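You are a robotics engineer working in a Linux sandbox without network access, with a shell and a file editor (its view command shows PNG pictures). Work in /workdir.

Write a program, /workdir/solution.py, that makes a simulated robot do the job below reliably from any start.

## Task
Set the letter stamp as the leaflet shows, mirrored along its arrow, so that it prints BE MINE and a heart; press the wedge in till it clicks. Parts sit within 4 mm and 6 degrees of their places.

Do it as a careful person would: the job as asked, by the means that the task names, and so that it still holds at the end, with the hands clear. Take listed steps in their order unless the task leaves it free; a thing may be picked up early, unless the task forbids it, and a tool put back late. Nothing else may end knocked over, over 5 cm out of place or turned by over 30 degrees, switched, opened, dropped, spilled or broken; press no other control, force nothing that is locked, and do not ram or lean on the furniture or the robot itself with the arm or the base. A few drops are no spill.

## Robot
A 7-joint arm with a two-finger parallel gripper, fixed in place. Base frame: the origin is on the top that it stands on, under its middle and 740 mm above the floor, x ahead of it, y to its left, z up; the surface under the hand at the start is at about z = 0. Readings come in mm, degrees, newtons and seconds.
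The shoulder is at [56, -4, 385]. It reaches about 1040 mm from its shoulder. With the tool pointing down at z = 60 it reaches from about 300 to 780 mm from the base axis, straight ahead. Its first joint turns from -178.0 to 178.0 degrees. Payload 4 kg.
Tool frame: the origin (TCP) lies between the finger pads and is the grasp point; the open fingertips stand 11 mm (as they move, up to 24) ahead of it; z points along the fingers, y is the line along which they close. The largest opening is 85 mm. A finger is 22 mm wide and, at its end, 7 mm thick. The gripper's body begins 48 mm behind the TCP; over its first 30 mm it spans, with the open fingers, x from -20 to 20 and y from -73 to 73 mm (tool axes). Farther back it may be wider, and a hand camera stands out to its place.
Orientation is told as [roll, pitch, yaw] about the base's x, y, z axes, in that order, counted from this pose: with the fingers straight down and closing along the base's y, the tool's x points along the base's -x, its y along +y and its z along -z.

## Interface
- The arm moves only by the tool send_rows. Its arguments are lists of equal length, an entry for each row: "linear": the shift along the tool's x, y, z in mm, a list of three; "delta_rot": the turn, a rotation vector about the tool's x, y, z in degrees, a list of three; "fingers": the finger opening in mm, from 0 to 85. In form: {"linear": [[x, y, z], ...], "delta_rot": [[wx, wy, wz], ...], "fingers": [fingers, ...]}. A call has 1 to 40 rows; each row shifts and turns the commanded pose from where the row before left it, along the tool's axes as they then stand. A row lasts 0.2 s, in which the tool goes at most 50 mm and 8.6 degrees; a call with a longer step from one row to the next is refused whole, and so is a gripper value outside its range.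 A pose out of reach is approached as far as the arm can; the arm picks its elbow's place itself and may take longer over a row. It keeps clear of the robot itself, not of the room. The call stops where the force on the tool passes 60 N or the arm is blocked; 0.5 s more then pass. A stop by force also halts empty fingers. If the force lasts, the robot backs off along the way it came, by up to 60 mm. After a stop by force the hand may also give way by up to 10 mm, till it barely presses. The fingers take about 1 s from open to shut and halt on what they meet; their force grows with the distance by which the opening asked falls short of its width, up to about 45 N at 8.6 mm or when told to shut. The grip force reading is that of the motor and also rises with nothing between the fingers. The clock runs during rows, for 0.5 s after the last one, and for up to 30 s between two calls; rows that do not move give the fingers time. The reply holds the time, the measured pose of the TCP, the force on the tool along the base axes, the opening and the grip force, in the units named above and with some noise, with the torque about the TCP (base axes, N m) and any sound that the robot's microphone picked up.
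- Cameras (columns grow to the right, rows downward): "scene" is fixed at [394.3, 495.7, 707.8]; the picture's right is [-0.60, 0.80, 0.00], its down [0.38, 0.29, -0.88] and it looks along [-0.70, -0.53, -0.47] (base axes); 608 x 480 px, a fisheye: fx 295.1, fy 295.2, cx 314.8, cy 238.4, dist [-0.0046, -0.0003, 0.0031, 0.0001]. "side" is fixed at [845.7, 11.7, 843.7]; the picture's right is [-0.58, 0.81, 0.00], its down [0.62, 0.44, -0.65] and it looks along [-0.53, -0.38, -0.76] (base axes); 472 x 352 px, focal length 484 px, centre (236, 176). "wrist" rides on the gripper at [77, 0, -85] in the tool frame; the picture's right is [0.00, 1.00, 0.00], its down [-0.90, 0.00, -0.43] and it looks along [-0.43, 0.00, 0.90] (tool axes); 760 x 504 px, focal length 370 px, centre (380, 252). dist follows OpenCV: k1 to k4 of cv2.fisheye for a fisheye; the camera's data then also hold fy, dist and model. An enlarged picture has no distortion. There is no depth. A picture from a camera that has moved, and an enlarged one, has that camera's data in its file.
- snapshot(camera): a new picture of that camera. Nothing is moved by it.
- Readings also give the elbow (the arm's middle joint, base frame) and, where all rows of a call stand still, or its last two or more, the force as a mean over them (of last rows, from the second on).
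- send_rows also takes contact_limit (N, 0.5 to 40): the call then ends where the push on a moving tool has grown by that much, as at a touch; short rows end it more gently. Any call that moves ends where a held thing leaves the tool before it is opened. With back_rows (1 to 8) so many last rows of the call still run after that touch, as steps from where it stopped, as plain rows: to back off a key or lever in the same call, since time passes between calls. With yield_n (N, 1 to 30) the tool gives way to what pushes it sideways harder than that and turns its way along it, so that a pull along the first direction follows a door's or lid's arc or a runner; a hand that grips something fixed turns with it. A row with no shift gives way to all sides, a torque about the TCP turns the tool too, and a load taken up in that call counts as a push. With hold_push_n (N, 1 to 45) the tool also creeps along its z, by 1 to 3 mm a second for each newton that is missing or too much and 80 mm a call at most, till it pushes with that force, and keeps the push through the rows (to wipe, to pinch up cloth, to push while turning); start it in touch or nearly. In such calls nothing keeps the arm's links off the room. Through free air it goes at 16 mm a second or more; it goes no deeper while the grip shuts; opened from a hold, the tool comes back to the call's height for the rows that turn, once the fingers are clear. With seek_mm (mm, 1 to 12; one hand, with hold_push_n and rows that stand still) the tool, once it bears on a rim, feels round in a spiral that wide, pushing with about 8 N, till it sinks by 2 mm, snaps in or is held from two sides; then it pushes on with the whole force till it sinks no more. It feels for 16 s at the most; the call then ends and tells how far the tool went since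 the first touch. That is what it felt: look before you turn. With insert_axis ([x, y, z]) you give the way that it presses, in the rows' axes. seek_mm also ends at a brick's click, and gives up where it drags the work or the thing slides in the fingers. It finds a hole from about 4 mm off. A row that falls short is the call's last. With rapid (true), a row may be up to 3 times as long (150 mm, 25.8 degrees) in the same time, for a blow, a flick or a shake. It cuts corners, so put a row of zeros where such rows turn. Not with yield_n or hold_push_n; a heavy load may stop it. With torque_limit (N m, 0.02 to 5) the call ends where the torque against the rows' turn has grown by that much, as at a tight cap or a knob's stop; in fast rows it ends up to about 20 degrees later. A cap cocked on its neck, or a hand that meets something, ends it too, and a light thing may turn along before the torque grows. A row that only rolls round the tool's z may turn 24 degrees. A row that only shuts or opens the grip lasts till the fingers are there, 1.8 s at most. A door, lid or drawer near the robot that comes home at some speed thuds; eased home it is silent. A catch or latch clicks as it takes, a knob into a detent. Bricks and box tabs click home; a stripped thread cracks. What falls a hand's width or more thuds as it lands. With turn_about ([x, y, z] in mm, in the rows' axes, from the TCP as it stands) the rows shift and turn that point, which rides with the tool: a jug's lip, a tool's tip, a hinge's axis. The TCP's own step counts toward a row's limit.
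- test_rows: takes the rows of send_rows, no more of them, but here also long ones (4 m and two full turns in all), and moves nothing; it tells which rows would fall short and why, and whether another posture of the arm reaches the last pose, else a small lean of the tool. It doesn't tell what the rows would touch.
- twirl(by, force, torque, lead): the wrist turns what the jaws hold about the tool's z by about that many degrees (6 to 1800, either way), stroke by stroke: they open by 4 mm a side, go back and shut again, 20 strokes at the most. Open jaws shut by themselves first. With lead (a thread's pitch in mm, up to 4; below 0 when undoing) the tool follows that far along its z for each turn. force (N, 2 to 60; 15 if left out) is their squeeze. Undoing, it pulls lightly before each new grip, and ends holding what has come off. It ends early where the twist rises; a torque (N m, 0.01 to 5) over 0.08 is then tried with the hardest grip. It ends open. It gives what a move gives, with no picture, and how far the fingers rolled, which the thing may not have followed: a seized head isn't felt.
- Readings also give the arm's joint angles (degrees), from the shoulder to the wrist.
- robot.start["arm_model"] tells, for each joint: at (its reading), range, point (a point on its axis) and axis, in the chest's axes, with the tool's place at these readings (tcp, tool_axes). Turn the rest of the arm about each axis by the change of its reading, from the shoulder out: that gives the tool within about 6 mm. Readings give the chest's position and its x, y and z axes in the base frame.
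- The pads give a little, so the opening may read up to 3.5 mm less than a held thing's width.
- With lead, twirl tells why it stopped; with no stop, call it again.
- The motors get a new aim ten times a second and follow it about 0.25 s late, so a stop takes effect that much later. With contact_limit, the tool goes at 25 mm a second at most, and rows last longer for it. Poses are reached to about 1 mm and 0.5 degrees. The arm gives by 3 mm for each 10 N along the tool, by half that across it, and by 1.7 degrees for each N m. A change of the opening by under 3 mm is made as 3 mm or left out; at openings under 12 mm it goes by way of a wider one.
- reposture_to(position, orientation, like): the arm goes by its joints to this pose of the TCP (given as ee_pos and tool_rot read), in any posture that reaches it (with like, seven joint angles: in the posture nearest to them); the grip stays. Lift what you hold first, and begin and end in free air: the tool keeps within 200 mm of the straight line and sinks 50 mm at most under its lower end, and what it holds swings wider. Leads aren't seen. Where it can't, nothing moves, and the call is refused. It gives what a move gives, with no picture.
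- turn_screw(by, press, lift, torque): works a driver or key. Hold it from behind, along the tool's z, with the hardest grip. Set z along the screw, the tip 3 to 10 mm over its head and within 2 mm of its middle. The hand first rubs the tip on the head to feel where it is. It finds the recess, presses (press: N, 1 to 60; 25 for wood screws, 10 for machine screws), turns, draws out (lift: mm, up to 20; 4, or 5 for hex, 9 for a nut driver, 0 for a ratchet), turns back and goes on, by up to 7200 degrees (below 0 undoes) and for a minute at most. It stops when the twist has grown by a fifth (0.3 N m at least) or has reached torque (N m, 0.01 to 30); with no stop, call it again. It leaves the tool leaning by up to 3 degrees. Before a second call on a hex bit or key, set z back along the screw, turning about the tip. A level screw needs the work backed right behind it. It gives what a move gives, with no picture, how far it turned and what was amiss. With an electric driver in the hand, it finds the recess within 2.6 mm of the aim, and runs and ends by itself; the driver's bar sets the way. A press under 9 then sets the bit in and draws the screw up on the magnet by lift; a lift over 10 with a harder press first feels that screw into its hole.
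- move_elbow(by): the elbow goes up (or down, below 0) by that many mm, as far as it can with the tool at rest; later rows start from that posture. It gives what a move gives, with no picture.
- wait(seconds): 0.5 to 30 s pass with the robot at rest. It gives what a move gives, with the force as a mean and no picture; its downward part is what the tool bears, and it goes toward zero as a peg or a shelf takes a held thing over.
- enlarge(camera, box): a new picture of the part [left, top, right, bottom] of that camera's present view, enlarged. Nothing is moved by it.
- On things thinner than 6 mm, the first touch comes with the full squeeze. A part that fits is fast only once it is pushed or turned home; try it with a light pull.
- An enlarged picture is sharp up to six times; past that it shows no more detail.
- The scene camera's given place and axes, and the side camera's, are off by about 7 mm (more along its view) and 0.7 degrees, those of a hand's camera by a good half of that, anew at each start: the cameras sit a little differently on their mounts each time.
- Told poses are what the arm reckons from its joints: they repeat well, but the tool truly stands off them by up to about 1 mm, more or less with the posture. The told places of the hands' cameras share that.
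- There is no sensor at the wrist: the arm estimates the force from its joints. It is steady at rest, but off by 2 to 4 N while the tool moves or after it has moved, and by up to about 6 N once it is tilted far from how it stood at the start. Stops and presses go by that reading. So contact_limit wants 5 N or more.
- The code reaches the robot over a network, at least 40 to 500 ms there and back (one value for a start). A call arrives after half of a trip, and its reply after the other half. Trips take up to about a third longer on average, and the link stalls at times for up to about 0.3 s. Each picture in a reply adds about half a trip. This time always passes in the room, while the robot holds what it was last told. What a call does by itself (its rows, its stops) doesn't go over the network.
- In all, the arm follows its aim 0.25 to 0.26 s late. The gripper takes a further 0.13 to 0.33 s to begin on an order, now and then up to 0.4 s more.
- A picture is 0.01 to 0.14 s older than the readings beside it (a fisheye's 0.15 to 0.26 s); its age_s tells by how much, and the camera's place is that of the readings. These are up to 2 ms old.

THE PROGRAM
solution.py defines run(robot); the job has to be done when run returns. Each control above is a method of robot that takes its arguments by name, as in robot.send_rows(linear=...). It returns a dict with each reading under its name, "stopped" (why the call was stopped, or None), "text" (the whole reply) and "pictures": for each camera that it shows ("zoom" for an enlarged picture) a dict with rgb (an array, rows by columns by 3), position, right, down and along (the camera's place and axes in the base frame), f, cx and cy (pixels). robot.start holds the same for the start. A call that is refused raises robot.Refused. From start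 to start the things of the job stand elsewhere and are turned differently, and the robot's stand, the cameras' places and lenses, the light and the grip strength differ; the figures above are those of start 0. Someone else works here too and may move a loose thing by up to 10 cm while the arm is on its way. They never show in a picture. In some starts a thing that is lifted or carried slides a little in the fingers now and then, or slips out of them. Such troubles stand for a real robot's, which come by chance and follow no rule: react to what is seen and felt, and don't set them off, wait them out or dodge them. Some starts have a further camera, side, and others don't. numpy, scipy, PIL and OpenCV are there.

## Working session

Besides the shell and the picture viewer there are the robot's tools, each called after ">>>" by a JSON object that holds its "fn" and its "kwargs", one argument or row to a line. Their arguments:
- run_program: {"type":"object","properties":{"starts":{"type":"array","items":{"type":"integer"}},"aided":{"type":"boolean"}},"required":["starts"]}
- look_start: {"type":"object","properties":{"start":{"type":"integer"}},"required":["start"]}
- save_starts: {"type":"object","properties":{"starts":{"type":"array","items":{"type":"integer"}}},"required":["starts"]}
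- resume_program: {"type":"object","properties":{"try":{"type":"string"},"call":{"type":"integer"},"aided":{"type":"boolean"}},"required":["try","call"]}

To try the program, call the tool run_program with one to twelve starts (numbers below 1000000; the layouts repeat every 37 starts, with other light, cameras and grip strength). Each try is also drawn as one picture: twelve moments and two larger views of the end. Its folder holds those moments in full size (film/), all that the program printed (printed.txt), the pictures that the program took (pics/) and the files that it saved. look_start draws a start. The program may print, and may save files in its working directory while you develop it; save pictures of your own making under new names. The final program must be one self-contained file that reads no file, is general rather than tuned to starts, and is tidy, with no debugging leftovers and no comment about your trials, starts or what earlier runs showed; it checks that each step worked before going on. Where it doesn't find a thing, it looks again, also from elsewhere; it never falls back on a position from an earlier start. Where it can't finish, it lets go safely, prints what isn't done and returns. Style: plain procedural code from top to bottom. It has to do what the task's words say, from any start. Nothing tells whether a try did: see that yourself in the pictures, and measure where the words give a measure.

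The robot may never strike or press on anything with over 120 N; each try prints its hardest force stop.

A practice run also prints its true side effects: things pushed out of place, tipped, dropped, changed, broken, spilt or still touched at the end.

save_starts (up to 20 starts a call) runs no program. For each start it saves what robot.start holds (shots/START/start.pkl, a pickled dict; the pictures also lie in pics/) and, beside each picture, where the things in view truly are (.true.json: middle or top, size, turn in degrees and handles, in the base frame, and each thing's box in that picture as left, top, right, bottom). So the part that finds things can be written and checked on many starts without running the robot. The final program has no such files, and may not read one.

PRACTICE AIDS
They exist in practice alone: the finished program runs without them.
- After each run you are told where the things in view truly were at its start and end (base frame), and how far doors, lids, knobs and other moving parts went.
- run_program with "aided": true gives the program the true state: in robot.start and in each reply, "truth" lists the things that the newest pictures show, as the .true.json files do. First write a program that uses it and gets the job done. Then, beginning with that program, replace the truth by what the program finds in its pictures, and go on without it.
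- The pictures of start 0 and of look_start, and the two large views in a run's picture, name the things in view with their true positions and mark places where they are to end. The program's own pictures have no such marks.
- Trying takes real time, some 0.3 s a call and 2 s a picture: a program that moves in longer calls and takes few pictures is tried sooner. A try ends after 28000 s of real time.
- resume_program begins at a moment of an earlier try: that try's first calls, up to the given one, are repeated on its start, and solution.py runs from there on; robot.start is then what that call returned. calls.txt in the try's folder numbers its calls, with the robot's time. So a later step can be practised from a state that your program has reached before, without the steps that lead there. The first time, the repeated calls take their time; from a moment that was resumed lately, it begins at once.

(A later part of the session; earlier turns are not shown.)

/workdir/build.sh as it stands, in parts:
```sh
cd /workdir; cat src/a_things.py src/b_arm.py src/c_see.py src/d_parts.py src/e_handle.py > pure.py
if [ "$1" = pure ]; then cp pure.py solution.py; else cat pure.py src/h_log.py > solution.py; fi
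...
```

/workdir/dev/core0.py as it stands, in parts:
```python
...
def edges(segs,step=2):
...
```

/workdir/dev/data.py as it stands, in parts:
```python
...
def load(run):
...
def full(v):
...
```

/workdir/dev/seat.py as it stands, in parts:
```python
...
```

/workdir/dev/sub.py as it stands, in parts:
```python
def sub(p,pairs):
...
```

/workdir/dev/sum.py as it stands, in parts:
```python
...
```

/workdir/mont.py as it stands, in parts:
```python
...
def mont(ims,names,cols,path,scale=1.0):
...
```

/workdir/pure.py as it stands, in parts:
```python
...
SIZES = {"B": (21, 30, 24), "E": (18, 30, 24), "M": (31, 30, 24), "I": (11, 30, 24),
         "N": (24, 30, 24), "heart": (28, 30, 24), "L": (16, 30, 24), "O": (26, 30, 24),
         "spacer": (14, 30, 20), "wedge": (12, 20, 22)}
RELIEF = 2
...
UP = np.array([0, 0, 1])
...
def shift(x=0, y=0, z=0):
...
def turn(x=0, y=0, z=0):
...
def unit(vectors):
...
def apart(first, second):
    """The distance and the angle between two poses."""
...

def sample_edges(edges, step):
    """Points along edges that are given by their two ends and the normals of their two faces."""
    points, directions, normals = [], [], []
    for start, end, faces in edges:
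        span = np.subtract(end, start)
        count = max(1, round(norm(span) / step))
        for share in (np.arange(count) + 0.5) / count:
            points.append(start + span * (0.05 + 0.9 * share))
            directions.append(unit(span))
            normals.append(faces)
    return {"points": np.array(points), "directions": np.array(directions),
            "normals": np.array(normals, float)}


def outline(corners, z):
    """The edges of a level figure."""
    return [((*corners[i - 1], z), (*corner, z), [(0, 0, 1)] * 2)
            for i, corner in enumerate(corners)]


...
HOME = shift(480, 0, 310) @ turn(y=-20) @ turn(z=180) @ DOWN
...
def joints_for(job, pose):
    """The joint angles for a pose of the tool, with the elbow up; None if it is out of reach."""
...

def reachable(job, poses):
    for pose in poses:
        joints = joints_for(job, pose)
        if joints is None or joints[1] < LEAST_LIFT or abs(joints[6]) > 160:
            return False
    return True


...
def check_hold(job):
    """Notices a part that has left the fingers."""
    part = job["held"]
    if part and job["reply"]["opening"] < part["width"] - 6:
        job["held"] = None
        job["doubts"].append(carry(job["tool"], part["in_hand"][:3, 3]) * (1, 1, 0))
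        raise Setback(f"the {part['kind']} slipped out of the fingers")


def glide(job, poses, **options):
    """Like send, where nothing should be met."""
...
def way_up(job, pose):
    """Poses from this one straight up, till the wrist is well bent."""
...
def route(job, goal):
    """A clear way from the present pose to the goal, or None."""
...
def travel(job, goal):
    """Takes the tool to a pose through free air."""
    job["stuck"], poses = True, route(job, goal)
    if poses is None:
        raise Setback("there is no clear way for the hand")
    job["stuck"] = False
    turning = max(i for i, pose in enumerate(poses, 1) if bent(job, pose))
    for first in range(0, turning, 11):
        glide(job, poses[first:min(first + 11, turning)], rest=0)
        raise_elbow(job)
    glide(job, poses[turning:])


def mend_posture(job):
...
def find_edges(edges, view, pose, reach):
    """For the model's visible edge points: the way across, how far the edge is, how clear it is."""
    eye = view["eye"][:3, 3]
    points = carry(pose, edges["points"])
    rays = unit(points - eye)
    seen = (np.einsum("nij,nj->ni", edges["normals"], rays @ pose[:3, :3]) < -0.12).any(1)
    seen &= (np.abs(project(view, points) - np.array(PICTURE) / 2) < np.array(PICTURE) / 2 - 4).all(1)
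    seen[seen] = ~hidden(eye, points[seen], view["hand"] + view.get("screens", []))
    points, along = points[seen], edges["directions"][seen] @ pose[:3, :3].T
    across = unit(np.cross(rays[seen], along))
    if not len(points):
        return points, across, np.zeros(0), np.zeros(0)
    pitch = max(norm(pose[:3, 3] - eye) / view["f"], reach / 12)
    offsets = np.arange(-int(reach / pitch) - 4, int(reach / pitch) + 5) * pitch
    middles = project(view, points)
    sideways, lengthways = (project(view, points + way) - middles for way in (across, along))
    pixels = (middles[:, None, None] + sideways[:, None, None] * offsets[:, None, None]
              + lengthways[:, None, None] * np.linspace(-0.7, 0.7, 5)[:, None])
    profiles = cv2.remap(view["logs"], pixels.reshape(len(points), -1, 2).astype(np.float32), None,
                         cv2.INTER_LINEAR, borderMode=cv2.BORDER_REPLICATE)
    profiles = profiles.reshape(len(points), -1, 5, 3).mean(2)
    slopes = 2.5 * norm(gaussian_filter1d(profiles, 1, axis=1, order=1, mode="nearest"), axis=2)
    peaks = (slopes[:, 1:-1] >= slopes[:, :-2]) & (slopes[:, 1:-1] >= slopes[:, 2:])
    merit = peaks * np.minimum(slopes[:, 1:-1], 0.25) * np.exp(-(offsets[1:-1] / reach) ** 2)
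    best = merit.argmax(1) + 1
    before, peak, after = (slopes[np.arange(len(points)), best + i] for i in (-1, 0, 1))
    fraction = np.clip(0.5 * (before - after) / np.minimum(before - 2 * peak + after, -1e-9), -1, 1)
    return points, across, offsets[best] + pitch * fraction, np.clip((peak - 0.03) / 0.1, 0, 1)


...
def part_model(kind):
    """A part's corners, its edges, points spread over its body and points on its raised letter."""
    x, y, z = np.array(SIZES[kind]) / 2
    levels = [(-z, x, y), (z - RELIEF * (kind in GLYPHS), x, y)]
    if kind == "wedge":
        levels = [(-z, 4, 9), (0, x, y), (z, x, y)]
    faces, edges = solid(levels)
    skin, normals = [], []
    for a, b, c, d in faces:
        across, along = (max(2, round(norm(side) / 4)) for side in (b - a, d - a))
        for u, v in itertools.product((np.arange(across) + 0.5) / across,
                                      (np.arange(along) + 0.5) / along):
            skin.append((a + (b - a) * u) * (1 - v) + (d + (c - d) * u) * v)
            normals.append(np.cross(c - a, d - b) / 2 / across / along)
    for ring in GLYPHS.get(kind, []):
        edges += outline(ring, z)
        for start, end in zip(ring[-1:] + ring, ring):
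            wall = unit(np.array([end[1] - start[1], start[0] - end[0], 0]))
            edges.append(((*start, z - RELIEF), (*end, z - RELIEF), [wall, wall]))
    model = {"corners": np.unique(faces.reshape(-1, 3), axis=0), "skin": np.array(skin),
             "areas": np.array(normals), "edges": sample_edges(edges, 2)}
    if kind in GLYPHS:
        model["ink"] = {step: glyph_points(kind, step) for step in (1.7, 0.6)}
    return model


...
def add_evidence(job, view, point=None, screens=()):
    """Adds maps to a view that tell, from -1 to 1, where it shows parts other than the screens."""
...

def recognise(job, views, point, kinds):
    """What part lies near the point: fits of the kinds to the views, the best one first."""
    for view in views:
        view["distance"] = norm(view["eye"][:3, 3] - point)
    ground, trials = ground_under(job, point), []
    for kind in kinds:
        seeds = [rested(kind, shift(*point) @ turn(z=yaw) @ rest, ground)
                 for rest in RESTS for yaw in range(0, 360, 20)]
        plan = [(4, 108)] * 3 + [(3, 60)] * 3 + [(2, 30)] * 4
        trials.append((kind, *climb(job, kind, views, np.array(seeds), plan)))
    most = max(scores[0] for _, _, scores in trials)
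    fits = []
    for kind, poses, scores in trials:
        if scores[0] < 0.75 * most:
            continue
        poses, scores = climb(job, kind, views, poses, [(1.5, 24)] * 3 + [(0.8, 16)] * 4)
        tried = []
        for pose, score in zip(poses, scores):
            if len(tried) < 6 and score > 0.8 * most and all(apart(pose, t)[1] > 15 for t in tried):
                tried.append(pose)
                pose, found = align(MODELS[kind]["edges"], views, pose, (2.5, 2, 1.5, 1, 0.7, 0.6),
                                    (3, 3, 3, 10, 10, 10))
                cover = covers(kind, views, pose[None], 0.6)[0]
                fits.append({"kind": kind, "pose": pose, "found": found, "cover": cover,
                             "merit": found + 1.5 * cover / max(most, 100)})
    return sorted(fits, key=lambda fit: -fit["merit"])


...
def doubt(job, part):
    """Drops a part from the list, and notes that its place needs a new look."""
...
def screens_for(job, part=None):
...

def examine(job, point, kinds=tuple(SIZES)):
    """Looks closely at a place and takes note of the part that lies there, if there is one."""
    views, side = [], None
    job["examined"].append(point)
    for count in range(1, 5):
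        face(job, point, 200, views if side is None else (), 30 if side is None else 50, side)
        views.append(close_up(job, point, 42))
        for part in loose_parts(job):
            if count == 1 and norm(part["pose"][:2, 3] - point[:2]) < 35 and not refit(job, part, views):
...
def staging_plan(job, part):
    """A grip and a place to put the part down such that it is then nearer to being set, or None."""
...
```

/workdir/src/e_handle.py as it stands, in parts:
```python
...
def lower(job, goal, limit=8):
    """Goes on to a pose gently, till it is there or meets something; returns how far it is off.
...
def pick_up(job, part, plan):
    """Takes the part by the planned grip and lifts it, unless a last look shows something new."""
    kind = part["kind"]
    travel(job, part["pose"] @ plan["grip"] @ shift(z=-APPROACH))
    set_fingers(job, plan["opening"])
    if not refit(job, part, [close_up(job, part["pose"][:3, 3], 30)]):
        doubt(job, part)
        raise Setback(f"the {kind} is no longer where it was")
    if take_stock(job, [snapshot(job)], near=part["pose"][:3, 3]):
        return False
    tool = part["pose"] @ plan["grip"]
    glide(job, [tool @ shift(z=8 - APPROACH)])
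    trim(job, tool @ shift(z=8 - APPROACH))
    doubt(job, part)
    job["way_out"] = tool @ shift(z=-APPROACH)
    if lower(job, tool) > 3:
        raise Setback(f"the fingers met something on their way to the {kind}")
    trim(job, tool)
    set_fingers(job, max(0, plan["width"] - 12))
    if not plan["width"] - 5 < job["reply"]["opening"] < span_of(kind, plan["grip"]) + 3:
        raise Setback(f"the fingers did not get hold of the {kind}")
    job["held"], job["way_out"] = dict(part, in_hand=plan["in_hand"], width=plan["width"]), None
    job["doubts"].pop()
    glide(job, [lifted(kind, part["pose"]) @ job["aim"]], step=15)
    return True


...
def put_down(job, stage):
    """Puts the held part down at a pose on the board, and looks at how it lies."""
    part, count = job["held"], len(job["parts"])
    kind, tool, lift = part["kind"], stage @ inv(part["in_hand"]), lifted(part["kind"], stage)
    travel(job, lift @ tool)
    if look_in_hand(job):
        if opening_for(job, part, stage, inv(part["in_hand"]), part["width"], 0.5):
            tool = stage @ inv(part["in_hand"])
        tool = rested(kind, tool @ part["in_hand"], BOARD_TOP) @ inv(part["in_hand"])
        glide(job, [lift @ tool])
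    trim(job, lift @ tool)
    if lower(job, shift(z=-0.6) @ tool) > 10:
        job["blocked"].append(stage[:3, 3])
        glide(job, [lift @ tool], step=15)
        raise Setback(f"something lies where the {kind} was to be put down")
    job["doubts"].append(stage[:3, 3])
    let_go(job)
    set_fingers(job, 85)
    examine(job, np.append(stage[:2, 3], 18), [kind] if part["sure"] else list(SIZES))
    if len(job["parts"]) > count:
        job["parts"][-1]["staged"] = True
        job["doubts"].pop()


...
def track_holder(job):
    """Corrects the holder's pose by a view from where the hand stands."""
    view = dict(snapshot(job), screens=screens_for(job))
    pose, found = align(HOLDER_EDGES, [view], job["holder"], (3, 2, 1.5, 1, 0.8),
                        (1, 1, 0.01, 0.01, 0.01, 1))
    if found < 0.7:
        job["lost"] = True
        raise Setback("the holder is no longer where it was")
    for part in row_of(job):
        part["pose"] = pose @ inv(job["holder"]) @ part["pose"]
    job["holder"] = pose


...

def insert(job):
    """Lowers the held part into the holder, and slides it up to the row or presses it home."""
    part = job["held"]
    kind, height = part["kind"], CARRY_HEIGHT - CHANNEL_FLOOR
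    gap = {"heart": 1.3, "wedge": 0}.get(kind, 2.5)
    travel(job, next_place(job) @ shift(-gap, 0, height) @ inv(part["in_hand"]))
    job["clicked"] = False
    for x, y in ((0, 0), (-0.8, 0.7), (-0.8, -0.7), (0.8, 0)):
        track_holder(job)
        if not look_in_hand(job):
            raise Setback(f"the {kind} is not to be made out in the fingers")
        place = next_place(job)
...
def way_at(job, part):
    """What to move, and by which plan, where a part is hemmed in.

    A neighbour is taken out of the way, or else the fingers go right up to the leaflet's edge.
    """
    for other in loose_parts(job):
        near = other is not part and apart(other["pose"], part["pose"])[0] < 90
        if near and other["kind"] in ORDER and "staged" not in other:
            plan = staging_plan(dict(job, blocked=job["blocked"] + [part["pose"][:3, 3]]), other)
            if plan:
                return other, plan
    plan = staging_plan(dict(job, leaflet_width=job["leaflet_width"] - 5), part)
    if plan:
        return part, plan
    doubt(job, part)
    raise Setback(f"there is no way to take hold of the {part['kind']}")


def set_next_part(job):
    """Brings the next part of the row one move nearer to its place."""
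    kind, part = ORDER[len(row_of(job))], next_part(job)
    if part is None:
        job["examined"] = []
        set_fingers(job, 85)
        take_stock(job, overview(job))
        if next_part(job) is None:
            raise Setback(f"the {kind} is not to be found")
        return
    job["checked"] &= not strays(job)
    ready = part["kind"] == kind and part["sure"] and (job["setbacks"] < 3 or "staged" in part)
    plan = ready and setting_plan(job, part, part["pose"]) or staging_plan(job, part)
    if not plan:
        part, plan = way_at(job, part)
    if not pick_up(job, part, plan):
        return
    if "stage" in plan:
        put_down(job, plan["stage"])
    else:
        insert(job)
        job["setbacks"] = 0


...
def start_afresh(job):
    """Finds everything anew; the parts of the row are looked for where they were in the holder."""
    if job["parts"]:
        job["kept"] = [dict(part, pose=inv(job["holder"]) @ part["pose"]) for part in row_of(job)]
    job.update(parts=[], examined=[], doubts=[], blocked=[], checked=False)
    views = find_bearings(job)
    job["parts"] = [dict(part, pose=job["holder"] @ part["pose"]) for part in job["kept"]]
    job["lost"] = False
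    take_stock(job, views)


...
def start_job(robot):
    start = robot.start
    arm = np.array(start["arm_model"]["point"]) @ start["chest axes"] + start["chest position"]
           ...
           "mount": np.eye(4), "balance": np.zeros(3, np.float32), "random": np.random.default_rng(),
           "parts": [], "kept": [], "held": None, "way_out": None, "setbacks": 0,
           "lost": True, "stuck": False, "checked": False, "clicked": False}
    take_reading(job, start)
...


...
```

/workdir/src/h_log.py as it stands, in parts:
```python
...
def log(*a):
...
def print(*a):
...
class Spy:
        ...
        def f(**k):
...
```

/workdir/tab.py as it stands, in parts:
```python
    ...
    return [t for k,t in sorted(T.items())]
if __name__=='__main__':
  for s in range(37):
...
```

>>> {"fn": "run_program", "kwargs": {
  "starts": [0,1,2,5,6,7,9,11],
  "aided": true
}}

```text
start 0: the program ran to its end; ended at 1001 s after 745 calls; force stops 0; side effects: none; picture: runs/024_start0/film.png
truly, at the start (base frame, mm): letter b block middle [593.0, -473.0, 17.0], turned -180.0 degrees; letter e block middle [412.0, -166.0, 12.0], turned 33.0 degrees; dark spacer block middle [20.0, -243.0, 18.0], turned 177.0 degrees; letter m block middle [303.0, -401.0, 20.0], turned -45.0 degrees; letter i block middle [555.0, -277.0, 20.0], turned 46.0 degrees; letter n block middle [660.0, -407.0, 15.0], turned 170.0 degrees; letter e block middle [462.0, -341.0, 20.0], turned 18.0 degrees; heart block middle [178.0, -214.0, 20.0], turned 67.0 degrees; yellow wedge middle [285.0, -220.0, 14.0], turned -137.0 degrees; stamp holder middle [321.0, -325.0, 17.0], turned 180.0 degrees; green project board middle [323.0, -325.0, 4.0], turned 180.0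 degrees; letter o block middle [488.0, -425.0, 20.0], turned 170.0 degrees; letter stamp leaflet middle [340.0, -587.0, 133.0], turned -178.0 degrees; letter l block middle [78.0, -230.0, 20.0], turned -168.0 degrees
truly, at the end (base frame, mm): letter b block middle [242.0, -325.0, 26.0], turned 180.0 degrees; letter e block middle [360.0, -326.0, 26.0], turned 180.0 degrees; dark spacer block middle [277.0, -325.0, 24.0], turned -180.0 degrees; letter m block middle [300.0, -325.0, 26.0], turned -180.0 degrees; letter i block middle [321.0, -325.0, 26.0], turned 0.0 degrees; letter n block middle [338.0, -325.0, 26.0], turned -180.0 degrees; letter e block middle [261.0, -325.0, 26.0], turned -180.0 degrees; heart block middle [383.0, -325.0, 26.0], turned 180.0 degrees; yellow wedge middle [404.0, -325.0, 25.0], turned 0.0 degrees; stamp holder middle [321.0, -325.0, 17.0], turned 180.0 degrees; green project board middle [323.0, -325.0, 4.0], turned 180.0 degrees; letter o block middle [488.0, -425.0, 20.0], turned 170.0 degrees; letter stamp leaflet middle [340.0, -587.0, 133.0], turned -178.0 degrees; letter l block middle [78.0, -230.0, 20.0], turned -168.0 degrees
The stamp is set, and its wedge has clicked home.
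row 9 cpu 35

start 1: the program ran to its end; ended at 1038 s after 769 calls; force stops 0; side effects: none; picture: runs/024_start1/film.png
truly, at the start (base frame, mm): letter b block middle [677.0, 298.0, 20.0], turned 13.0 degrees; letter e block middle [470.0, 300.0, 20.0], turned 172.0 degrees; dark spacer block middle [347.0, 168.0, 18.0], turned -87.0 degrees; letter m block middle [357.0, 39.0, 20.0], turned 62.0 degrees; letter i block middle [392.0, 191.0, 20.0], turned 20.0 degrees; letter n block middle [514.0, 334.0, 20.0], turned -36.0 degrees; letter e block middle [486.0, 11.0, 20.0], turned -179.0 degrees; heart block middle [212.0, 118.0, 16.0], turned -79.0 degrees; yellow wedge middle [424.0, 262.0, 14.0], turned -109.0 degrees
truly, at the end (base frame, mm): letter b block middle [401.0, 83.0, 26.0], turned -135.0 degrees; letter e block middle [484.0, 165.0, 26.0], turned -135.0 degrees; dark spacer block middle [426.0, 108.0, 24.0], turned -135.0 degrees; letter m block middle [442.0, 124.0, 26.0], turned -135.0 degrees; letter i block middle [457.0, 139.0, 26.0], turned 45.0 degrees; letter n block middle [470.0, 151.0, 26.0], turned -135.0 degrees; letter e block middle [415.0, 96.0, 26.0], turned -135.0 degrees; heart block middle [500.0, 182.0, 26.0], turned -135.0 degrees; yellow wedge middle [516.0, 197.0, 25.0], turned 45.0 degrees; stamp holder middle [457.0, 138.0, 17.0], turned -135.0 degrees; green project board middle [458.0, 140.0, 4.0], turned -135.0 degrees; letter o block middle [646.0, 186.0, 20.0], turned -145.0 degrees; letter stamp leaflet middle [644.0, -46.0, 133.0], turned -135.0 degrees; letter l block middle [218.0, 34.0, 20.0], turned -123.0 degrees
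Setback: the E slipped out of the fingers
Setback: the spacer slipped out of the fingers
The stamp is set, and its wedge has clicked home.
row 9 cpu 36

start 2: the program ran to its end; ended at 1082 s after 649 calls; force stops 0; side effects: none; picture: runs/024_start2/film.png
truly, at the start (base frame, mm): letter b block middle [395.0, 271.0, 20.0], turned -171.0 degrees; letter e block middle [466.0, 268.0, 20.0], turned 99.0 degrees; dark spacer block middle [372.0, 191.0, 18.0], turned -177.0 degrees; letter m block middle [484.0, 25.0, 20.0], turned 66.0 degrees; letter i block middle [584.0, 411.0, 20.0], turned -77.0 degrees; letter n block middle [501.0, 302.0, 20.0], turned 14.0 degrees; letter e block middle [430.0, -14.0, 20.0], turned 42.0 degrees; heart block middle [252.0, -81.0, 20.0], turned -164.0 degrees; yellow wedge middle [749.0, 309.0, 12.0], turned 45.0 degrees; stamp holder middle [457.0, 139.0, 17.0], turned -135.0 degrees; green project board middle [458.0, 140.0, 4.0], turned -135.0 degrees; letter l block middle [218.0, 34.0, 20.0], turned -123.0 degrees; letter o block middle [646.0, 186.0, 20.0], turned -145.0 degrees
truly, at the end (base frame, mm): letter b block middle [401.0, 83.0, 26.0], turned -135.0 degrees; letter e block middle [484.0, 166.0, 26.0], turned -135.0 degrees; dark spacer block middle [426.0, 108.0, 24.0], turned -135.0 degrees; letter m block middle [442.0, 124.0, 26.0], turned -135.0 degrees; letter i block middle [457.0, 138.0, 26.0], turned -135.0 degrees; letter n block middle [469.0, 151.0, 26.0], turned -135.0 degrees; letter e block middle [415.0, 97.0, 26.0], turned -135.0 degrees; heart block middle [500.0, 182.0, 26.0], turned -135.0 degrees; yellow wedge middle [516.0, 197.0, 25.0], turned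 45.0 degrees; stamp holder middle [457.0, 138.0, 17.0], turned -135.0 degrees; green project board middle [458.0, 140.0, 4.0], turned -135.0 degrees; letter o block middle [646.0, 186.0, 20.0], turned -145.0 degrees; letter l block middle [218.0, 34.0, 20.0], turned -123.0 degrees; letter stamp leaflet middle [716.0, 16.0, 133.0], turned -134.0 degrees
Setback: the wedge slipped out of the fingers
The stamp is set, and its wedge has clicked home.
row 9 cpu 30

start 5: the program ran to its end; ended at 930 s after 652 calls; force stops 0; side effects: none; picture: runs/024_start5/film.png
truly, at the start (base frame, mm): letter b block middle [589.0, 443.0, 11.0], turned -48.0 degrees; letter e block middle [451.0, 253.0, 20.0], turned -44.0 degrees; dark spacer block middle [322.0, -76.0, 18.0], turned 8.0 degrees; letter m block middle [404.0, -5.0, 20.0], turned -100.0 degrees; letter i block middle [519.0, 228.0, 20.0], turned 177.0 degrees; letter n block middle [547.0, 280.0, 20.0], turned -17.0 degrees; letter e block middle [633.0, 155.0, 20.0], turned 85.0 degrees; heart block middle [385.0, 217.0, 16.0], turned 146.0 degrees; yellow wedge middle [601.0, 313.0, 14.0], turned -105.0 degrees
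truly, at the end (base frame, mm): letter b block middle [472.0, 82.0, 26.0], turned -135.0 degrees; letter e block middle [555.0, 165.0, 26.0], turned -135.0 degrees; dark spacer block middle [497.0, 108.0, 24.0], turned 45.0 degrees; letter m block middle [513.0, 124.0, 26.0], turned -135.0 degrees; letter i block middle [528.0, 138.0, 26.0], turned -135.0 degrees; letter n block middle [540.0, 151.0, 26.0], turned -135.0 degrees; letter e block middle [486.0, 96.0, 26.0], turned -135.0 degrees; heart block middle [419.0, 183.0, 22.0], turned -131.0 degrees; yellow wedge middle [601.0, 313.0, 14.0], turned -105.0 degrees; stamp holder middle [528.0, 138.0, 17.0], turned -135.0 degrees; green project board middle [529.0, 140.0, 4.0], turned -135.0 degrees; letter stamp leaflet middle [746.0, -19.0, 133.0], turned -134.0 degrees; letter o block middle [716.0, 186.0, 20.0], turned -145.0 degrees; letter l block middle [288.0, 34.0, 20.0], turned -123.0 degrees
Setback: the B slipped out of the fingers
Setback: the I slipped out of the fingers
Setback: the heart slipped out of the fingers
Setback: there is no clear way for the hand
Setback: there is no clear way for the hand
Setback: there is no clear way for the hand
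Setback: there is no clear way for the hand
Setback: there is no clear way for the hand
Setback: there is no clear way for the hand
Setback: there is no clear way for the hand
Setback: there is no clear way for the hand
Setback: there is no clear way for the hand
Setback: there is no clear way for the hand
Setback: there is no clear way for the hand
Setback: there is no clear way for the hand
Not done: setting heart, wedge, and pressing the wedge home.
row 7 cpu 52

start 6: the program ran to its end; ended at 1079 s after 729 calls; force stops 0; side effects: none; picture: runs/024_start6/film.png
truly, at the start (base frame, mm): letter b block middle [506.0, 297.0, 20.0], turned 18.0 degrees; letter e block middle [368.0, 129.0, 20.0], turned 37.0 degrees; dark spacer block middle [279.0, -92.0, 10.0], turned 58.0 degrees; letter m block middle [359.0, -1.0, 20.0], turned -102.0 degrees; letter i block middle [780.0, 364.0, 12.0], turned -41.0 degrees; letter n block middle [772.0, 259.0, 20.0], turned 121.0 degrees; letter e block middle [550.0, 34.0, 20.0], turned 52.0 degrees; heart block middle [368.0, -110.0, 20.0], turned -90.0 degrees; yellow wedge middle [589.0, 362.0, 14.0], turned 162.0 degrees; letter l block middle [289.0, 34.0, 20.0], turned -123.0 degrees; stamp holder middle [528.0, 139.0, 17.0], turned -135.0 degrees; green project board middle [529.0, 140.0, 4.0], turned -135.0 degrees
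truly, at the end (base frame, mm): letter b block middle [472.0, 82.0, 26.0], turned -135.0 degrees; letter e block middle [555.0, 166.0, 26.0], turned -135.0 degrees; dark spacer block middle [497.0, 108.0, 24.0], turned 45.0 degrees; letter m block middle [513.0, 124.0, 26.0], turned -135.0 degrees; letter i block middle [528.0, 139.0, 26.0], turned 45.0 degrees; letter n block middle [540.0, 151.0, 26.0], turned -135.0 degrees; letter e block middle [485.0, 97.0, 26.0], turned -135.0 degrees; heart block middle [571.0, 182.0, 26.0], turned -135.0 degrees; yellow wedge middle [587.0, 197.0, 25.0], turned -135.0 degrees; stamp holder middle [528.0, 138.0, 17.0], turned -135.0 degrees; green project board middle [529.0, 140.0, 4.0], turned -135.0 degrees; letter o block middle [716.0, 186.0, 20.0], turned -145.0 degrees; letter l block middle [288.0, 34.0, 20.0], turned -123.0 degrees; letter stamp leaflet middle [722.0, -42.0, 133.0], turned -136.0 degrees
Setback: the N slipped out of the fingers
Setback: the wedge slipped out of the fingers
The stamp is set, and its wedge has clicked home.
row 9 cpu 35

start 7: the program ran to its end; ended at 895 s after 555 calls; force stops 0; side effects: none; picture: runs/024_start7/film.png
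truly, at the start (base frame, mm): letter b block middle [518.0, 368.0, 12.0], turned -89.0 degrees; letter e block middle [416.0, -103.0, 20.0], turned -166.0 degrees; dark spacer block middle [398.0, -145.0, 18.0], turned -156.0 degrees; letter m block middle [651.0, 131.0, 20.0], turned 175.0 degrees; letter i block middle [784.0, 307.0, 20.0], turned -129.0 degrees; letter n block middle [825.0, 257.0, 20.0], turned -37.0 degrees; letter e block middle [634.0, 220.0, 20.0], turned 140.0 degrees; heart block middle [450.0, 268.0, 18.0], turned -22.0 degrees; yellow wedge middle [589.0, 341.0, 14.0], turned -12.0 degrees; letter stamp leaflet middle [682.0, -69.0, 133.0], turned -136.0 degrees; stamp holder middle [528.0, 139.0, 17.0], turned -135.0 degrees; green project board middle [529.0, 140.0, 4.0], turned -135.0 degrees; letter o block middle [716.0, 186.0, 20.0], turned -145.0 degrees; letter l block middle [289.0, 34.0, 20.0], turned -123.0 degrees
truly, at the end (base frame, mm): letter b block middle [472.0, 83.0, 26.0], turned -135.0 degrees; letter e block middle [486.0, 96.0, 26.0], turned -135.0 degrees; dark spacer block middle [497.0, 108.0, 24.0], turned -135.0 degrees; letter m block middle [513.0, 124.0, 26.0], turned -135.0 degrees; letter i block middle [528.0, 138.0, 26.0], turned -135.0 degrees; letter n block middle [540.0, 151.0, 26.0], turned -135.0 degrees; letter e block middle [555.0, 166.0, 26.0], turned -135.0 degrees; heart block middle [572.0, 183.0, 26.0], turned -135.0 degrees; yellow wedge middle [587.0, 197.0, 25.0], turned 45.0 degrees; stamp holder middle [528.0, 138.0, 17.0], turned -135.0 degrees; green project board middle [529.0, 140.0, 4.0], turned -135.0 degrees; letter o block middle [716.0, 186.0, 20.0], turned -145.0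 degrees; letter l block middle [289.0, 34.0, 20.0], turned -123.0 degrees; letter stamp leaflet middle [682.0, -69.0, 133.0], turned -136.0 degrees
The stamp is set, and its wedge has clicked home.
row 9 cpu 29

start 9: the program ran to its end; ended at 1057 s after 675 calls; force stops 0; side effects: none; picture: runs/024_start9/film.png
truly, at the start (base frame, mm): letter b block middle [658.0, 279.0, 20.0], turned 130.0 degrees; letter e block middle [328.0, -79.0, 9.0], turned 95.0 degrees; dark spacer block middle [434.0, 109.0, 18.0], turned 146.0 degrees; letter m block middle [633.0, -4.0, 20.0], turned 7.0 degrees; letter i block middle [636.0, 360.0, 20.0], turned -163.0 degrees; letter n block middle [469.0, 206.0, 20.0], turned 110.0 degrees; letter e block middle [728.0, 127.0, 20.0], turned 72.0 degrees; heart block middle [515.0, 174.0, 20.0], turned 167.0 degrees; yellow wedge middle [558.0, 249.0, 14.0], turned -34.0 degrees; stamp holder middle [598.0, 139.0, 17.0], turned -135.0 degrees; green project board middle [600.0, 140.0, 4.0], turned -135.0 degrees
truly, at the end (base frame, mm): letter b block middle [543.0, 83.0, 26.0], turned -135.0 degrees; letter e block middle [626.0, 166.0, 26.0], turned -135.0 degrees; dark spacer block middle [568.0, 108.0, 24.0], turned -135.0 degrees; letter m block middle [584.0, 124.0, 26.0], turned -135.0 degrees; letter i block middle [598.0, 139.0, 26.0], turned -135.0 degrees; letter n block middle [611.0, 151.0, 26.0], turned -135.0 degrees; letter e block middle [556.0, 97.0, 26.0], turned -135.0 degrees; heart block middle [642.0, 182.0, 26.0], turned -135.0 degrees; yellow wedge middle [657.0, 198.0, 25.0], turned 45.0 degrees; stamp holder middle [598.0, 139.0, 17.0], turned -135.0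 degrees; green project board middle [600.0, 140.0, 4.0], turned -135.0 degrees; letter o block middle [787.0, 186.0, 20.0], turned -145.0 degrees; letter l block middle [359.0, 34.0, 20.0], turned -123.0 degrees; letter stamp leaflet middle [829.0, -14.0, 133.0], turned -136.0 degrees
The stamp is set, and its wedge has clicked home.
row 9 cpu 41

start 11: the program ran to its end; ended at 779 s after 607 calls; force stops 0; side effects: none; picture: runs/024_start11/film.png
truly, at the start (base frame, mm): letter b block middle [419.0, 613.0, 20.0], turned 25.0 degrees; letter e block middle [225.0, 226.0, 20.0], turned 6.0 degrees; dark spacer block middle [406.0, -14.0, 7.0], turned 100.0 degrees; letter m block middle [451.0, 121.0, 20.0], turned -154.0 degrees; letter i block middle [371.0, 580.0, 20.0], turned 49.0 degrees; letter n block middle [282.0, 612.0, 20.0], turned 155.0 degrees; letter e block middle [420.0, 438.0, 20.0], turned -150.0 degrees; heart block middle [225.0, 403.0, 20.0], turned 15.0 degrees; yellow wedge middle [332.0, 659.0, 6.0], turned 141.0 degrees; stamp holder middle [325.0, 321.0, 17.0], turned -90.0 degrees; green project board middle [325.0, 323.0, 4.0], turned -90.0 degrees; letter o block middle [425.0, 488.0, 20.0], turned -100.0 degrees; letter l block middle [230.0, 78.0, 20.0], turned -78.0 degrees; letter stamp leaflet middle [589.0, 305.0, 133.0], turned -91.0 degrees
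truly, at the end (base frame, mm): letter b block middle [325.0, 242.0, 26.0], turned -90.0 degrees; letter e block middle [325.0, 359.0, 26.0], turned -90.0 degrees; dark spacer block middle [325.0, 278.0, 24.0], turned -90.0 degrees; letter m block middle [325.0, 300.0, 26.0], turned -90.0 degrees; letter i block middle [325.0, 321.0, 26.0], turned 90.0 degrees; letter n block middle [325.0, 338.0, 26.0], turned -90.0 degrees; letter e block middle [325.0, 262.0, 26.0], turned -90.0 degrees; heart block middle [325.0, 382.0, 26.0], turned -90.0 degrees; yellow wedge middle [325.0, 404.0, 25.0], turned -90.0 degrees; stamp holder middle [325.0, 321.0, 17.0], turned -90.0 degrees; green project board middle [325.0, 323.0, 4.0], turned -90.0 degrees; letter o block middle [425.0, 488.0, 20.0], turned -100.0 degrees; letter stamp leaflet middle [589.0, 305.0, 133.0], turned -91.0 degrees; letter l block middle [230.0, 78.0, 20.0], turned -78.0 degrees
Setback: the M slipped out of the fingers
The stamp is set, and its wedge has clicked home.
row 9 cpu 31
```

```bash
cd /workdir; grep -A16 "heart slipped" runs/024_start5/log.txt | sed -n 2,20p | cut -c1-150; python3 - <<'EOF'
import sys,time,pickle
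from pure import *
np.set_printoptions(precision=1,suppress=True,linewidth=200)
o=pickle.load(open('runs/024_start5/out.pkl','rb'))
job=o['job']; job['setbacks']=0;job['aim']=shift(*job['shoulder'][:2])@turn(z=15)@HOME; job['reply']['joint angles']=joints_for(job,job['aim'])
p=[p for p in job['parts'] if p['kind']=='heart'][0]
pl=staging_plan(job,p); T=p['pose']@pl['grip']; G=T@shift(z=-48)
print(p['pose'][:3,3],T[:3,2],joints_for(job,T),joints_for(job,G),[ (joints_for(job,q) if joints_for(job,q) is not None else None) for q in way_up(job,G)], route(job,G) is not None)
EOF
python3 dev/sum.py 024 | grep -v -E "PRINT|lower [2-5]\.|REPOST" | cut -c1-130;  python3 dev/seat.py 024; grep -c REPOST runs/024*/log.txt
```

```text
 850.6 #601  PRINT Setback: the heart slipped out of the fingers
 850.6 #601  LOOP
 850.6 #601  > look_round  [  15.6 -107.9    0. ]
 856.5 #606   strange_spots [[  48.2 -110.1   15. ]]
 856.5 #606   > examine  [  48.2 -110.1   15. ]
 868.0 #615    recognise [heart@[  45.6 -107.5   22.2] y-168.9 t89.5 f0.69 c1133 m2.18 | heart@[  45.6 -107.5   22.1] y25.5 t88.4 f0.57 c1056 m1.96 | 
 872.1 #618    recognise [heart@[  45.5 -107.6   22.2] y-156.8 t89.8 f0.70 c1164 m2.16 | heart@[  45.6 -107.5   22.1] y38.1 t89.7 f0.54 c1046 m1.85 | 
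 872.1 #618  LOOP
 872.1 #618  staging_plan plan w30 o46 stage [ 16.2 -97.2  20. ] y-161.1 t0.0
 872.1 #618  > pick_up  heart@[  45.5 -107.6   22. ] y-0.7 t90.0 plan w30 o46 stage [ 16.2 -97.2  20. ] y-161.1 t0.0
 872.1 #618   ! pick_up there is no clear way for the hand
 872.1 #618  PRINT Setback: there is no clear way for the hand
 872.1 #618  LOOP
 880.1 #621  REPOSTURE [ 27.  28.  16.  89.  -8.  64. -82.] [ 16.  17.  -1. 110.   0.  34.   0.]
 885.2 #621  staging_plan plan w30 o46 stage [ 16.2 -97.2  20. ] y-161.1 t0.0
 885.2 #621  > pick_up  heart@[  45.5 -107.6   22. ] y-0.7 t90.0 plan w30 o46 stage [ 16.2 -97.2  20. ] y-161.1 t0.0
 885.2 #621   ! pick_up there is no clear way for the hand
[419.4 182.2  22. ] [ 0.4  0.8 -0.5] [ -17.7   81.     0.   132.  -114.    69.6 -144.9] [ -27.5   77.5    0.   135.1 -106.4   64.5 -143.4] [array([ -27.5,   77.5,    0. ,  135.1, -106.4,   64.5, -143.4])] False
== 024_start0 picks 17 stages 5 exam 21
== 024_start1 picks 16 stages 5 exam 21
 361.8 #259   in hand True [-0.   0.1 -0.9] [-0.1 -0.1  0.2] 0.26 24.0
 495.6 #362   in hand True [0.2 0.1 2.8] [ 0.  -0.5  0. ] 0.75 14.0
 685.0 #506   in hand True [0.3 0.2 2.2] [-0.1 -2.7  0. ] 0.78 30.0
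== 024_start11 picks 13 stages 3 exam 15
== 024_start2 picks 13 stages 4 exam 16
 838.1 #499   in hand True [ 1.3  0.5 -0.3] [4.8 2.6 7.5] 0.70 22.0
== 024_start5 picks 26 stages 4 exam 18
 442.3 #299   in hand True [ 1.  -0.4 -2.1] [-0.   5.2  0. ] 0.83 30.0
== 024_start6 picks 17 stages 5 exam 19
== 024_start7 picks 12 stages 3 exam 14
== 024_start9 picks 15 stages 4 exam 17
024_start0 []
024_start1 ['N#667 0.72/0.69']
024_start11 []
024_start2 []
024_start5 []
024_start6 []
024_start7 []
024_start9 ['refit E#344 0.51', 'refit E#351 0.48', 'refit E#357 0.51', 'refit E#408 0.58']
runs/024_start0/log.txt:0
runs/024_start1/log.txt:0
runs/024_start11/log.txt:0
runs/024_start2/log.txt:0
runs/024_start5/log.txt:11
runs/024_start6/log.txt:0
runs/024_start7/log.txt:0
runs/024_start9/log.txt:0
```

```bash
cd /workdir && awk -F'#' '{split($2,a," "); if (a[1]>=338 && a[1]<=365) print}' runs/024_start9/log.txt | cut -c1-140; cat > dev/margin.py <<'EOF'
import sys,glob,re
R=[]
for pat in sys.argv[1:]:
  for d in sorted(glob.glob('runs/%s_*'%pat)):
    L=open(d+'/log.txt').read().split('\n')
    for i,l in enumerate(L):
        if 'recognise' not in l or 'recognise' in L[i+1]: continue
        F=re.findall(r'(\w+)@\[(.*?)\] y(\S+) t(\S+) f(\S+) c(\S+) m([\d.]+)',l)
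        if not F: continue
        a=F[0];rest=[f for f in F[1:] if not(f[0]==a[0] and (a[0] in('I','spacer','wedge') or abs(float(f[4])-float(a[4]))<.03 and abs(float(f[5])-float(a[5]))<12))]
        m=float(a[6])-float(rest[0][6]) if rest else 9
        R.append((m,float(a[4]),d[5:],l.split()[1],a[0],'t'+a[3],rest and rest[0][0]+' t'+rest[0][3]))
print(len(R))
for r in sorted(R):
    if r[0]<.1 or r[1]<.6: print('%.2f f%.2f'%r[:2],*r[2:])
EOF
python3 dev/margin.py 020 021 023 024
```

```text
 538.8 #344   fit_level E [345.5 -37.2   9. ] y-175.3 t90.0 0.51
 538.8 #345   strange_spots [[325.9 -59.6  15. ]]
 543.1 #347   > examine  [325.9 -59.6  15. ]
 547.9 #351    fit_level E [345.4 -36.8   9. ] y-176.0 t90.0 0.48
 547.9 #351  LOOP
 547.9 #351  staging_plan plan w30 o46 stage [159.7  74.2  17. ] y-178.1 t90.0
 547.9 #351  > pick_up  E@[345.4 -36.8   9. ] y-176.0 t90.0 plan w30 o46 stage [159.7  74.2  17. ] y-178.1 t90.0
 556.7 #357   fit_level E [345.3 -37.3   9. ] y-170.0 t90.0 0.51
 556.7 #358   strange_spots [[325.9 -59.6  15. ]]
 565.4 #362   lower 0.8 [0.4, 0.3, 1.3] None
406
0.01 f0.02 021_start10 #1493 B t102.8 L t101.6
0.03 f0.63 024_start5 #232 B t179.0 B t178.3
0.05 f0.60 023_start3 #171 B t90.1 E t90.8
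0.05 f0.77 020_start20 #126 wedge t90.2 I t99.0
0.05 f0.64 021_start8 #97 N t89.7 N t89.5
0.05 f0.82 023_start4 #145 heart t20.7 heart t19.2
0.06 f0.57 021_start31 #123 E t88.8 E t89.0
0.06 f0.63 021_start16 #148 B t89.5 B t89.3
0.12 f0.35 024_start0 #448 heart t150.8 I t30.4
0.14 f0.59 024_start1 #280 E t88.4 E t88.3
0.16 f0.01 021_start10 #1408 L t132.4 L t97.2
0.17 f0.58 024_start1 #234 E t90.1 E t89.7
9.00 f0.20 020_start20 #152 I t88.4 []
```

```bash
cd /workdir && awk -F'#' '{split($2,a," "); if (a[1]>=425 && a[1]<=462) print}' runs/024_start0/log.txt | cut -c1-130; python3 - <<'EOF'
import sys;sys.path.insert(0,'dev')
from data import *; from mont import mont
I=[];N=[]
for run,calls in (('024_start0',(448,)),('024_start9',(344,)),('024_start1',(280,))):
    V=load('runs/'+run)['views']
    for v in V:
        if v['call'] in calls: I.append(full(v)['rgb']);N.append((run,v['call']))
mont(I,N,3,'/tmp/a.png',0.55)
EOF
```

```text
 598.7 #425   lower 0.8 [-0.9, -0.5, 2.6] None
 599.9 #426   lower 1.1 [2.6, 0.0, 4.0] None
 604.8 #431   fit_level I [-0.5  0.2 26. ] y0.2 t0.0 0.76
 604.8 #431   fit_level I [-0.5  0.2 26. ] y0.1 t0.0 0.76
 604.8 #431   fit_level I [-0.6  0.2 26. ] y0.2 t0.0 0.76
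 604.8 #431   fit_level I [ 3.1  0.1 26. ] y-1.7 t0.0 0.40
 604.8 #431   fit_level I [-0.6  0.2 26. ] y0.2 t0.0 0.76
 604.8 #431   fit_level I [-0.5  0.2 26. ] y-179.8 t0.0 0.77
 604.8 #431   fit_level I [-0.5  0.2 26. ] y-179.8 t0.0 0.76
 604.8 #431   fit_level I [-0.6  0.2 26. ] y-179.8 t0.0 0.76
 604.8 #431   fit_level I [ 3.1  0.1 26. ] y178.5 t0.0 0.40
 604.8 #431   fit_level I [-0.6  0.2 26. ] y-179.8 t0.0 0.76
 604.8 #431  LOOP
 604.8 #431  staging_plan plan w30 o46 stage [-182.4   19.8   20. ] y10.2 t0.0
 604.8 #431  > pick_up  N@[-339.8   81.4   14.7] y-10.0 t19.3 plan w30 o46 stage [-182.4   19.8   20. ] y10.2 t0.0
 612.3 #437   fit_level N [-338.6   81.5   14.7] y-9.3 t19.3 0.88
 612.3 #438   strange_spots [[-360.4   80.9   15. ]]
 615.2 #440   > examine  [-360.4   80.9   15. ]
 618.8 #444    fit_level N [-338.8   81.6   14.7] y-9.1 t19.3 0.69
 622.9 #448    recognise [heart@[-338.4   80.3    2.6] y9.0 t150.8 f0.35 c103 m1.91 | I@[-345.    77.1   10. ] y11.6 t30.4 f0.35 c
 622.9 #448  LOOP
 622.9 #448  staging_plan plan w30 o46 stage [-182.4   19.8   20. ] y11.0 t0.0
 622.9 #448  > pick_up  N@[-338.8   81.6   14.7] y-9.1 t19.3 plan w30 o46 stage [-182.4   19.8   20. ] y11.0 t0.0
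 629.4 #453   fit_level N [-339.    81.4   14.7] y-9.3 t19.3 0.86
 629.4 #454   strange_spots []
 636.7 #458   lower 0.8 [-0.7, -1.0, 1.7] None
```

View /tmp/a.png

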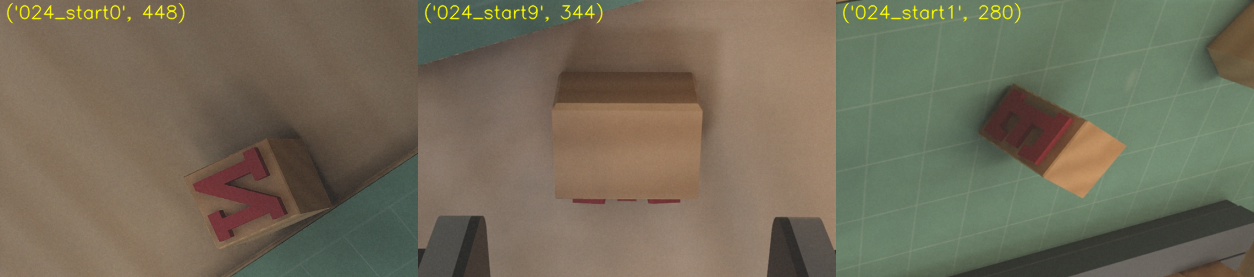

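```bash
cd /workdir && python3 - <<'EOF'
import sys;sys.path.insert(0,'dev')
from sub import sub
sub('a_things.py',[
(('def sample_edges(','def outline('),'''def sample_edges(edges, step, hollow=()):
    """Points along edges that are given by their two ends and the normals of their two faces.

    An edge shows where one of its faces does, and a hollow edge only where both do.
    """
    samples = []
    for index, (start, end, faces) in enumerate([*edges, *hollow]):
        span = np.subtract(end, start)
        count = max(1, round(norm(span) / step))
        for share in (np.arange(count) + 0.5) / count:
            samples.append((start + span * (0.05 + 0.9 * share), unit(span), faces,
                            1 if index < len(edges) else 2))
    return dict(zip(("points", "directions", "normals", "needed"), map(np.array, zip(*samples))))


'''),
])
sub('c_see.py',[
('''    seen = (np.einsum("nij,nj->ni", edges["normals"], rays @ pose[:3, :3]) < -0.12).any(1)
''','''    facing = np.einsum("nij,nj->ni", edges["normals"], rays @ pose[:3, :3]) < -0.12
    seen = facing.sum(1) >= edges["needed"]
'''),
])
sub('d_parts.py',[
('    skin, normals = [], []\n','    skin, normals, hollow = [], [], []\n'),
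('edges.append(((*start, z - RELIEF), (*end, z - RELIEF), [wall, wall]))','hollow.append(((*start, z - RELIEF), (*end, z - RELIEF), [wall, UP]))'),
('sample_edges(edges, 2)}','sample_edges(edges, 2, hollow)}'),
('def recognise(job, views, point, kinds):','def recognise(job, views, point):'),
('    for kind in kinds:\n','    for kind in SIZES:\n'),
('def examine(job, point, kinds=tuple(SIZES)):','def examine(job, point):'),
('recognise(job, views, point, kinds)','recognise(job, views, point)'),
('''        part["pose"] = pose
    return found > 0.45''','''        part["pose"] = pose
    return found > 0.36'''),
])
sub('b_arm.py',[
('''            return False
    return True


def whim''','''            return False
        if any(np.less(apart(pose, other), (60, 25)).all() for other in job["barred"]):
            return False
    return True


def whim'''),
('def reachable(job, poses):\n','def reachable(job, poses):\n    """Tells whether the arm reaches the poses with ease, and none is like one that has failed."""\n'),
('''    """Takes the tool to a pose through free air."""
''','''    """Takes the tool to a pose through free air; if that fails, the pose is barred for a while."""
    job["barred"].append(goal)
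'''),
('''    glide(job, poses[turning:])
''','''    glide(job, poses[turning:])
    job["barred"].pop()
'''),
('''        job["held"] = None
        job["doubts"]''','''        job["held"], job["barred"] = None, []
        job["doubts"]'''),
])
sub('e_handle.py',[
('''    examine(job, np.append(stage[:2, 3], 18), [kind] if part["sure"] else list(SIZES))''','''    examine(job, np.append(stage[:2, 3], 18))'''),
('''    if lower(job, tool) > 3:
''','''    if lower(job, tool) > 3:
        job["barred"].append(tool)
'''),
('''        return part, plan
    doubt(job, part)
''','''        return part, plan
    doubt(job, part)
    job["barred"] = []
'''),
('''        insert(job)
        job["setbacks"] = 0
''','''        insert(job)
        job["setbacks"] = 0
    job["barred"] = []
'''),
('"parts": [], "kept": [],','"parts": [], "kept": [], "barred": [],'),
('blocked=[], checked=False)','blocked=[], barred=[], checked=False)'),
])
EOF
sh build.sh; cat > dev/replay.py <<'EOF'
import sys,re,glob;sys.path.insert(0,'dev');sys.path.insert(0,'.')
from data import *
from pure import *
def replay(run,call):
    o=load('runs/'+run);V=o['views'];L=open('runs/'+run+'/log.txt').read().split('\n')
    c0=[int(l.split()[1][1:]) for l in L if '> examine' in l and int(l.split()[1][1:])<call][-1]
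    vs=[full(v) for v in V if c0<v['call']<=call];job=pickle.loads(vs[-1]['state']);point=job['examined'][-1]
    for v in vs: add_evidence(job,v,point,screens_for(job))
    F=recognise(job,vs,point)
    print(run,call,len(vs),' | '.join('%s t%.0f f%.2f m%.2f'%(f['kind'],np.degrees(np.arccos(np.clip(f['pose'][2,2],-1,1))),f['found'],f['merit']) for f in F[:4]))
if __name__=='__main__':
    for a in sys.argv[1:]: r,c=a.split('#');replay(r,int(c))
EOF
python3 dev/replay.py '024_start5#232' '023_start3#171' '020_start20#126' '021_start8#97' '023_start4#145' '021_start31#123' '021_start16#148' '024_start1#280' '024_start1#234' '020_start22#163' '020_start22#114' '020_start22#138' '020_start22#120' '021_start10#394'
```

```text
024_start5 232 4 B t179 f0.77 m2.22 | B t178 f0.67 m2.14 | B t93 f0.56 m1.94 | B t93 f0.54 m1.92
023_start3 171 3 B t90 f0.63 m2.02 | E t91 f0.57 m1.97 | I t91 f0.58 m1.94 | I t91 f0.58 m1.94
020_start20 126 2 wedge t90 f0.77 m1.97 | wedge t90 f0.77 m1.97 | I t80 f0.37 m1.86 | I t100 f0.37 m1.85
021_start8 97 3 N t90 f0.68 m2.13 | N t90 f0.62 m2.07 | B t88 f0.53 m1.92 | B t87 f0.51 m1.89
023_start4 145 2 heart t21 f0.82 m2.37 | heart t21 f0.82 m2.36 | heart t19 f0.77 m2.32 | heart t7 f0.18 m1.49
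021_start31 123 3 E t89 f0.65 m2.12 | E t89 f0.65 m2.12 | E t89 f0.60 m2.06 | L t90 f0.61 m2.02
021_start16 148 3 B t90 f0.71 m2.16 | B t89 f0.66 m2.10 | E t91 f0.63 m2.04 | E t91 f0.61 m2.02
024_start1 280 3 E t88 f0.63 m2.08 | E t88 f0.56 m1.93 | L t88 f0.53 m1.78 | L t88 f0.48 m1.59
024_start1 234 3 E t90 f0.67 m2.14 | E t90 f0.59 m1.96 | L t90 f0.56 m1.91 | B t90 f0.50 m1.78
020_start22 163 2 N t1 f0.79 m2.29 | N t1 f0.67 m2.11
020_start22 114 2 E t1 f0.83 m2.38 | E t1 f0.65 m2.03 | L t2 f0.62 m1.84 | B t2 f0.60 m1.77
020_start22 138 2 L t1 f0.81 m2.31 | I t2 f0.61 m1.80 | I t2 f0.60 m1.79 | E t6 f0.46 m1.65
020_start22 120 2 B t0 f0.80 m2.31 | B t0 f0.58 m1.87 | E t1 f0.54 m1.77 | E t1 f0.48 m1.65
021_start10 394 2 N t1 f0.78 m2.26 | N t2 f0.72 m2.15
```

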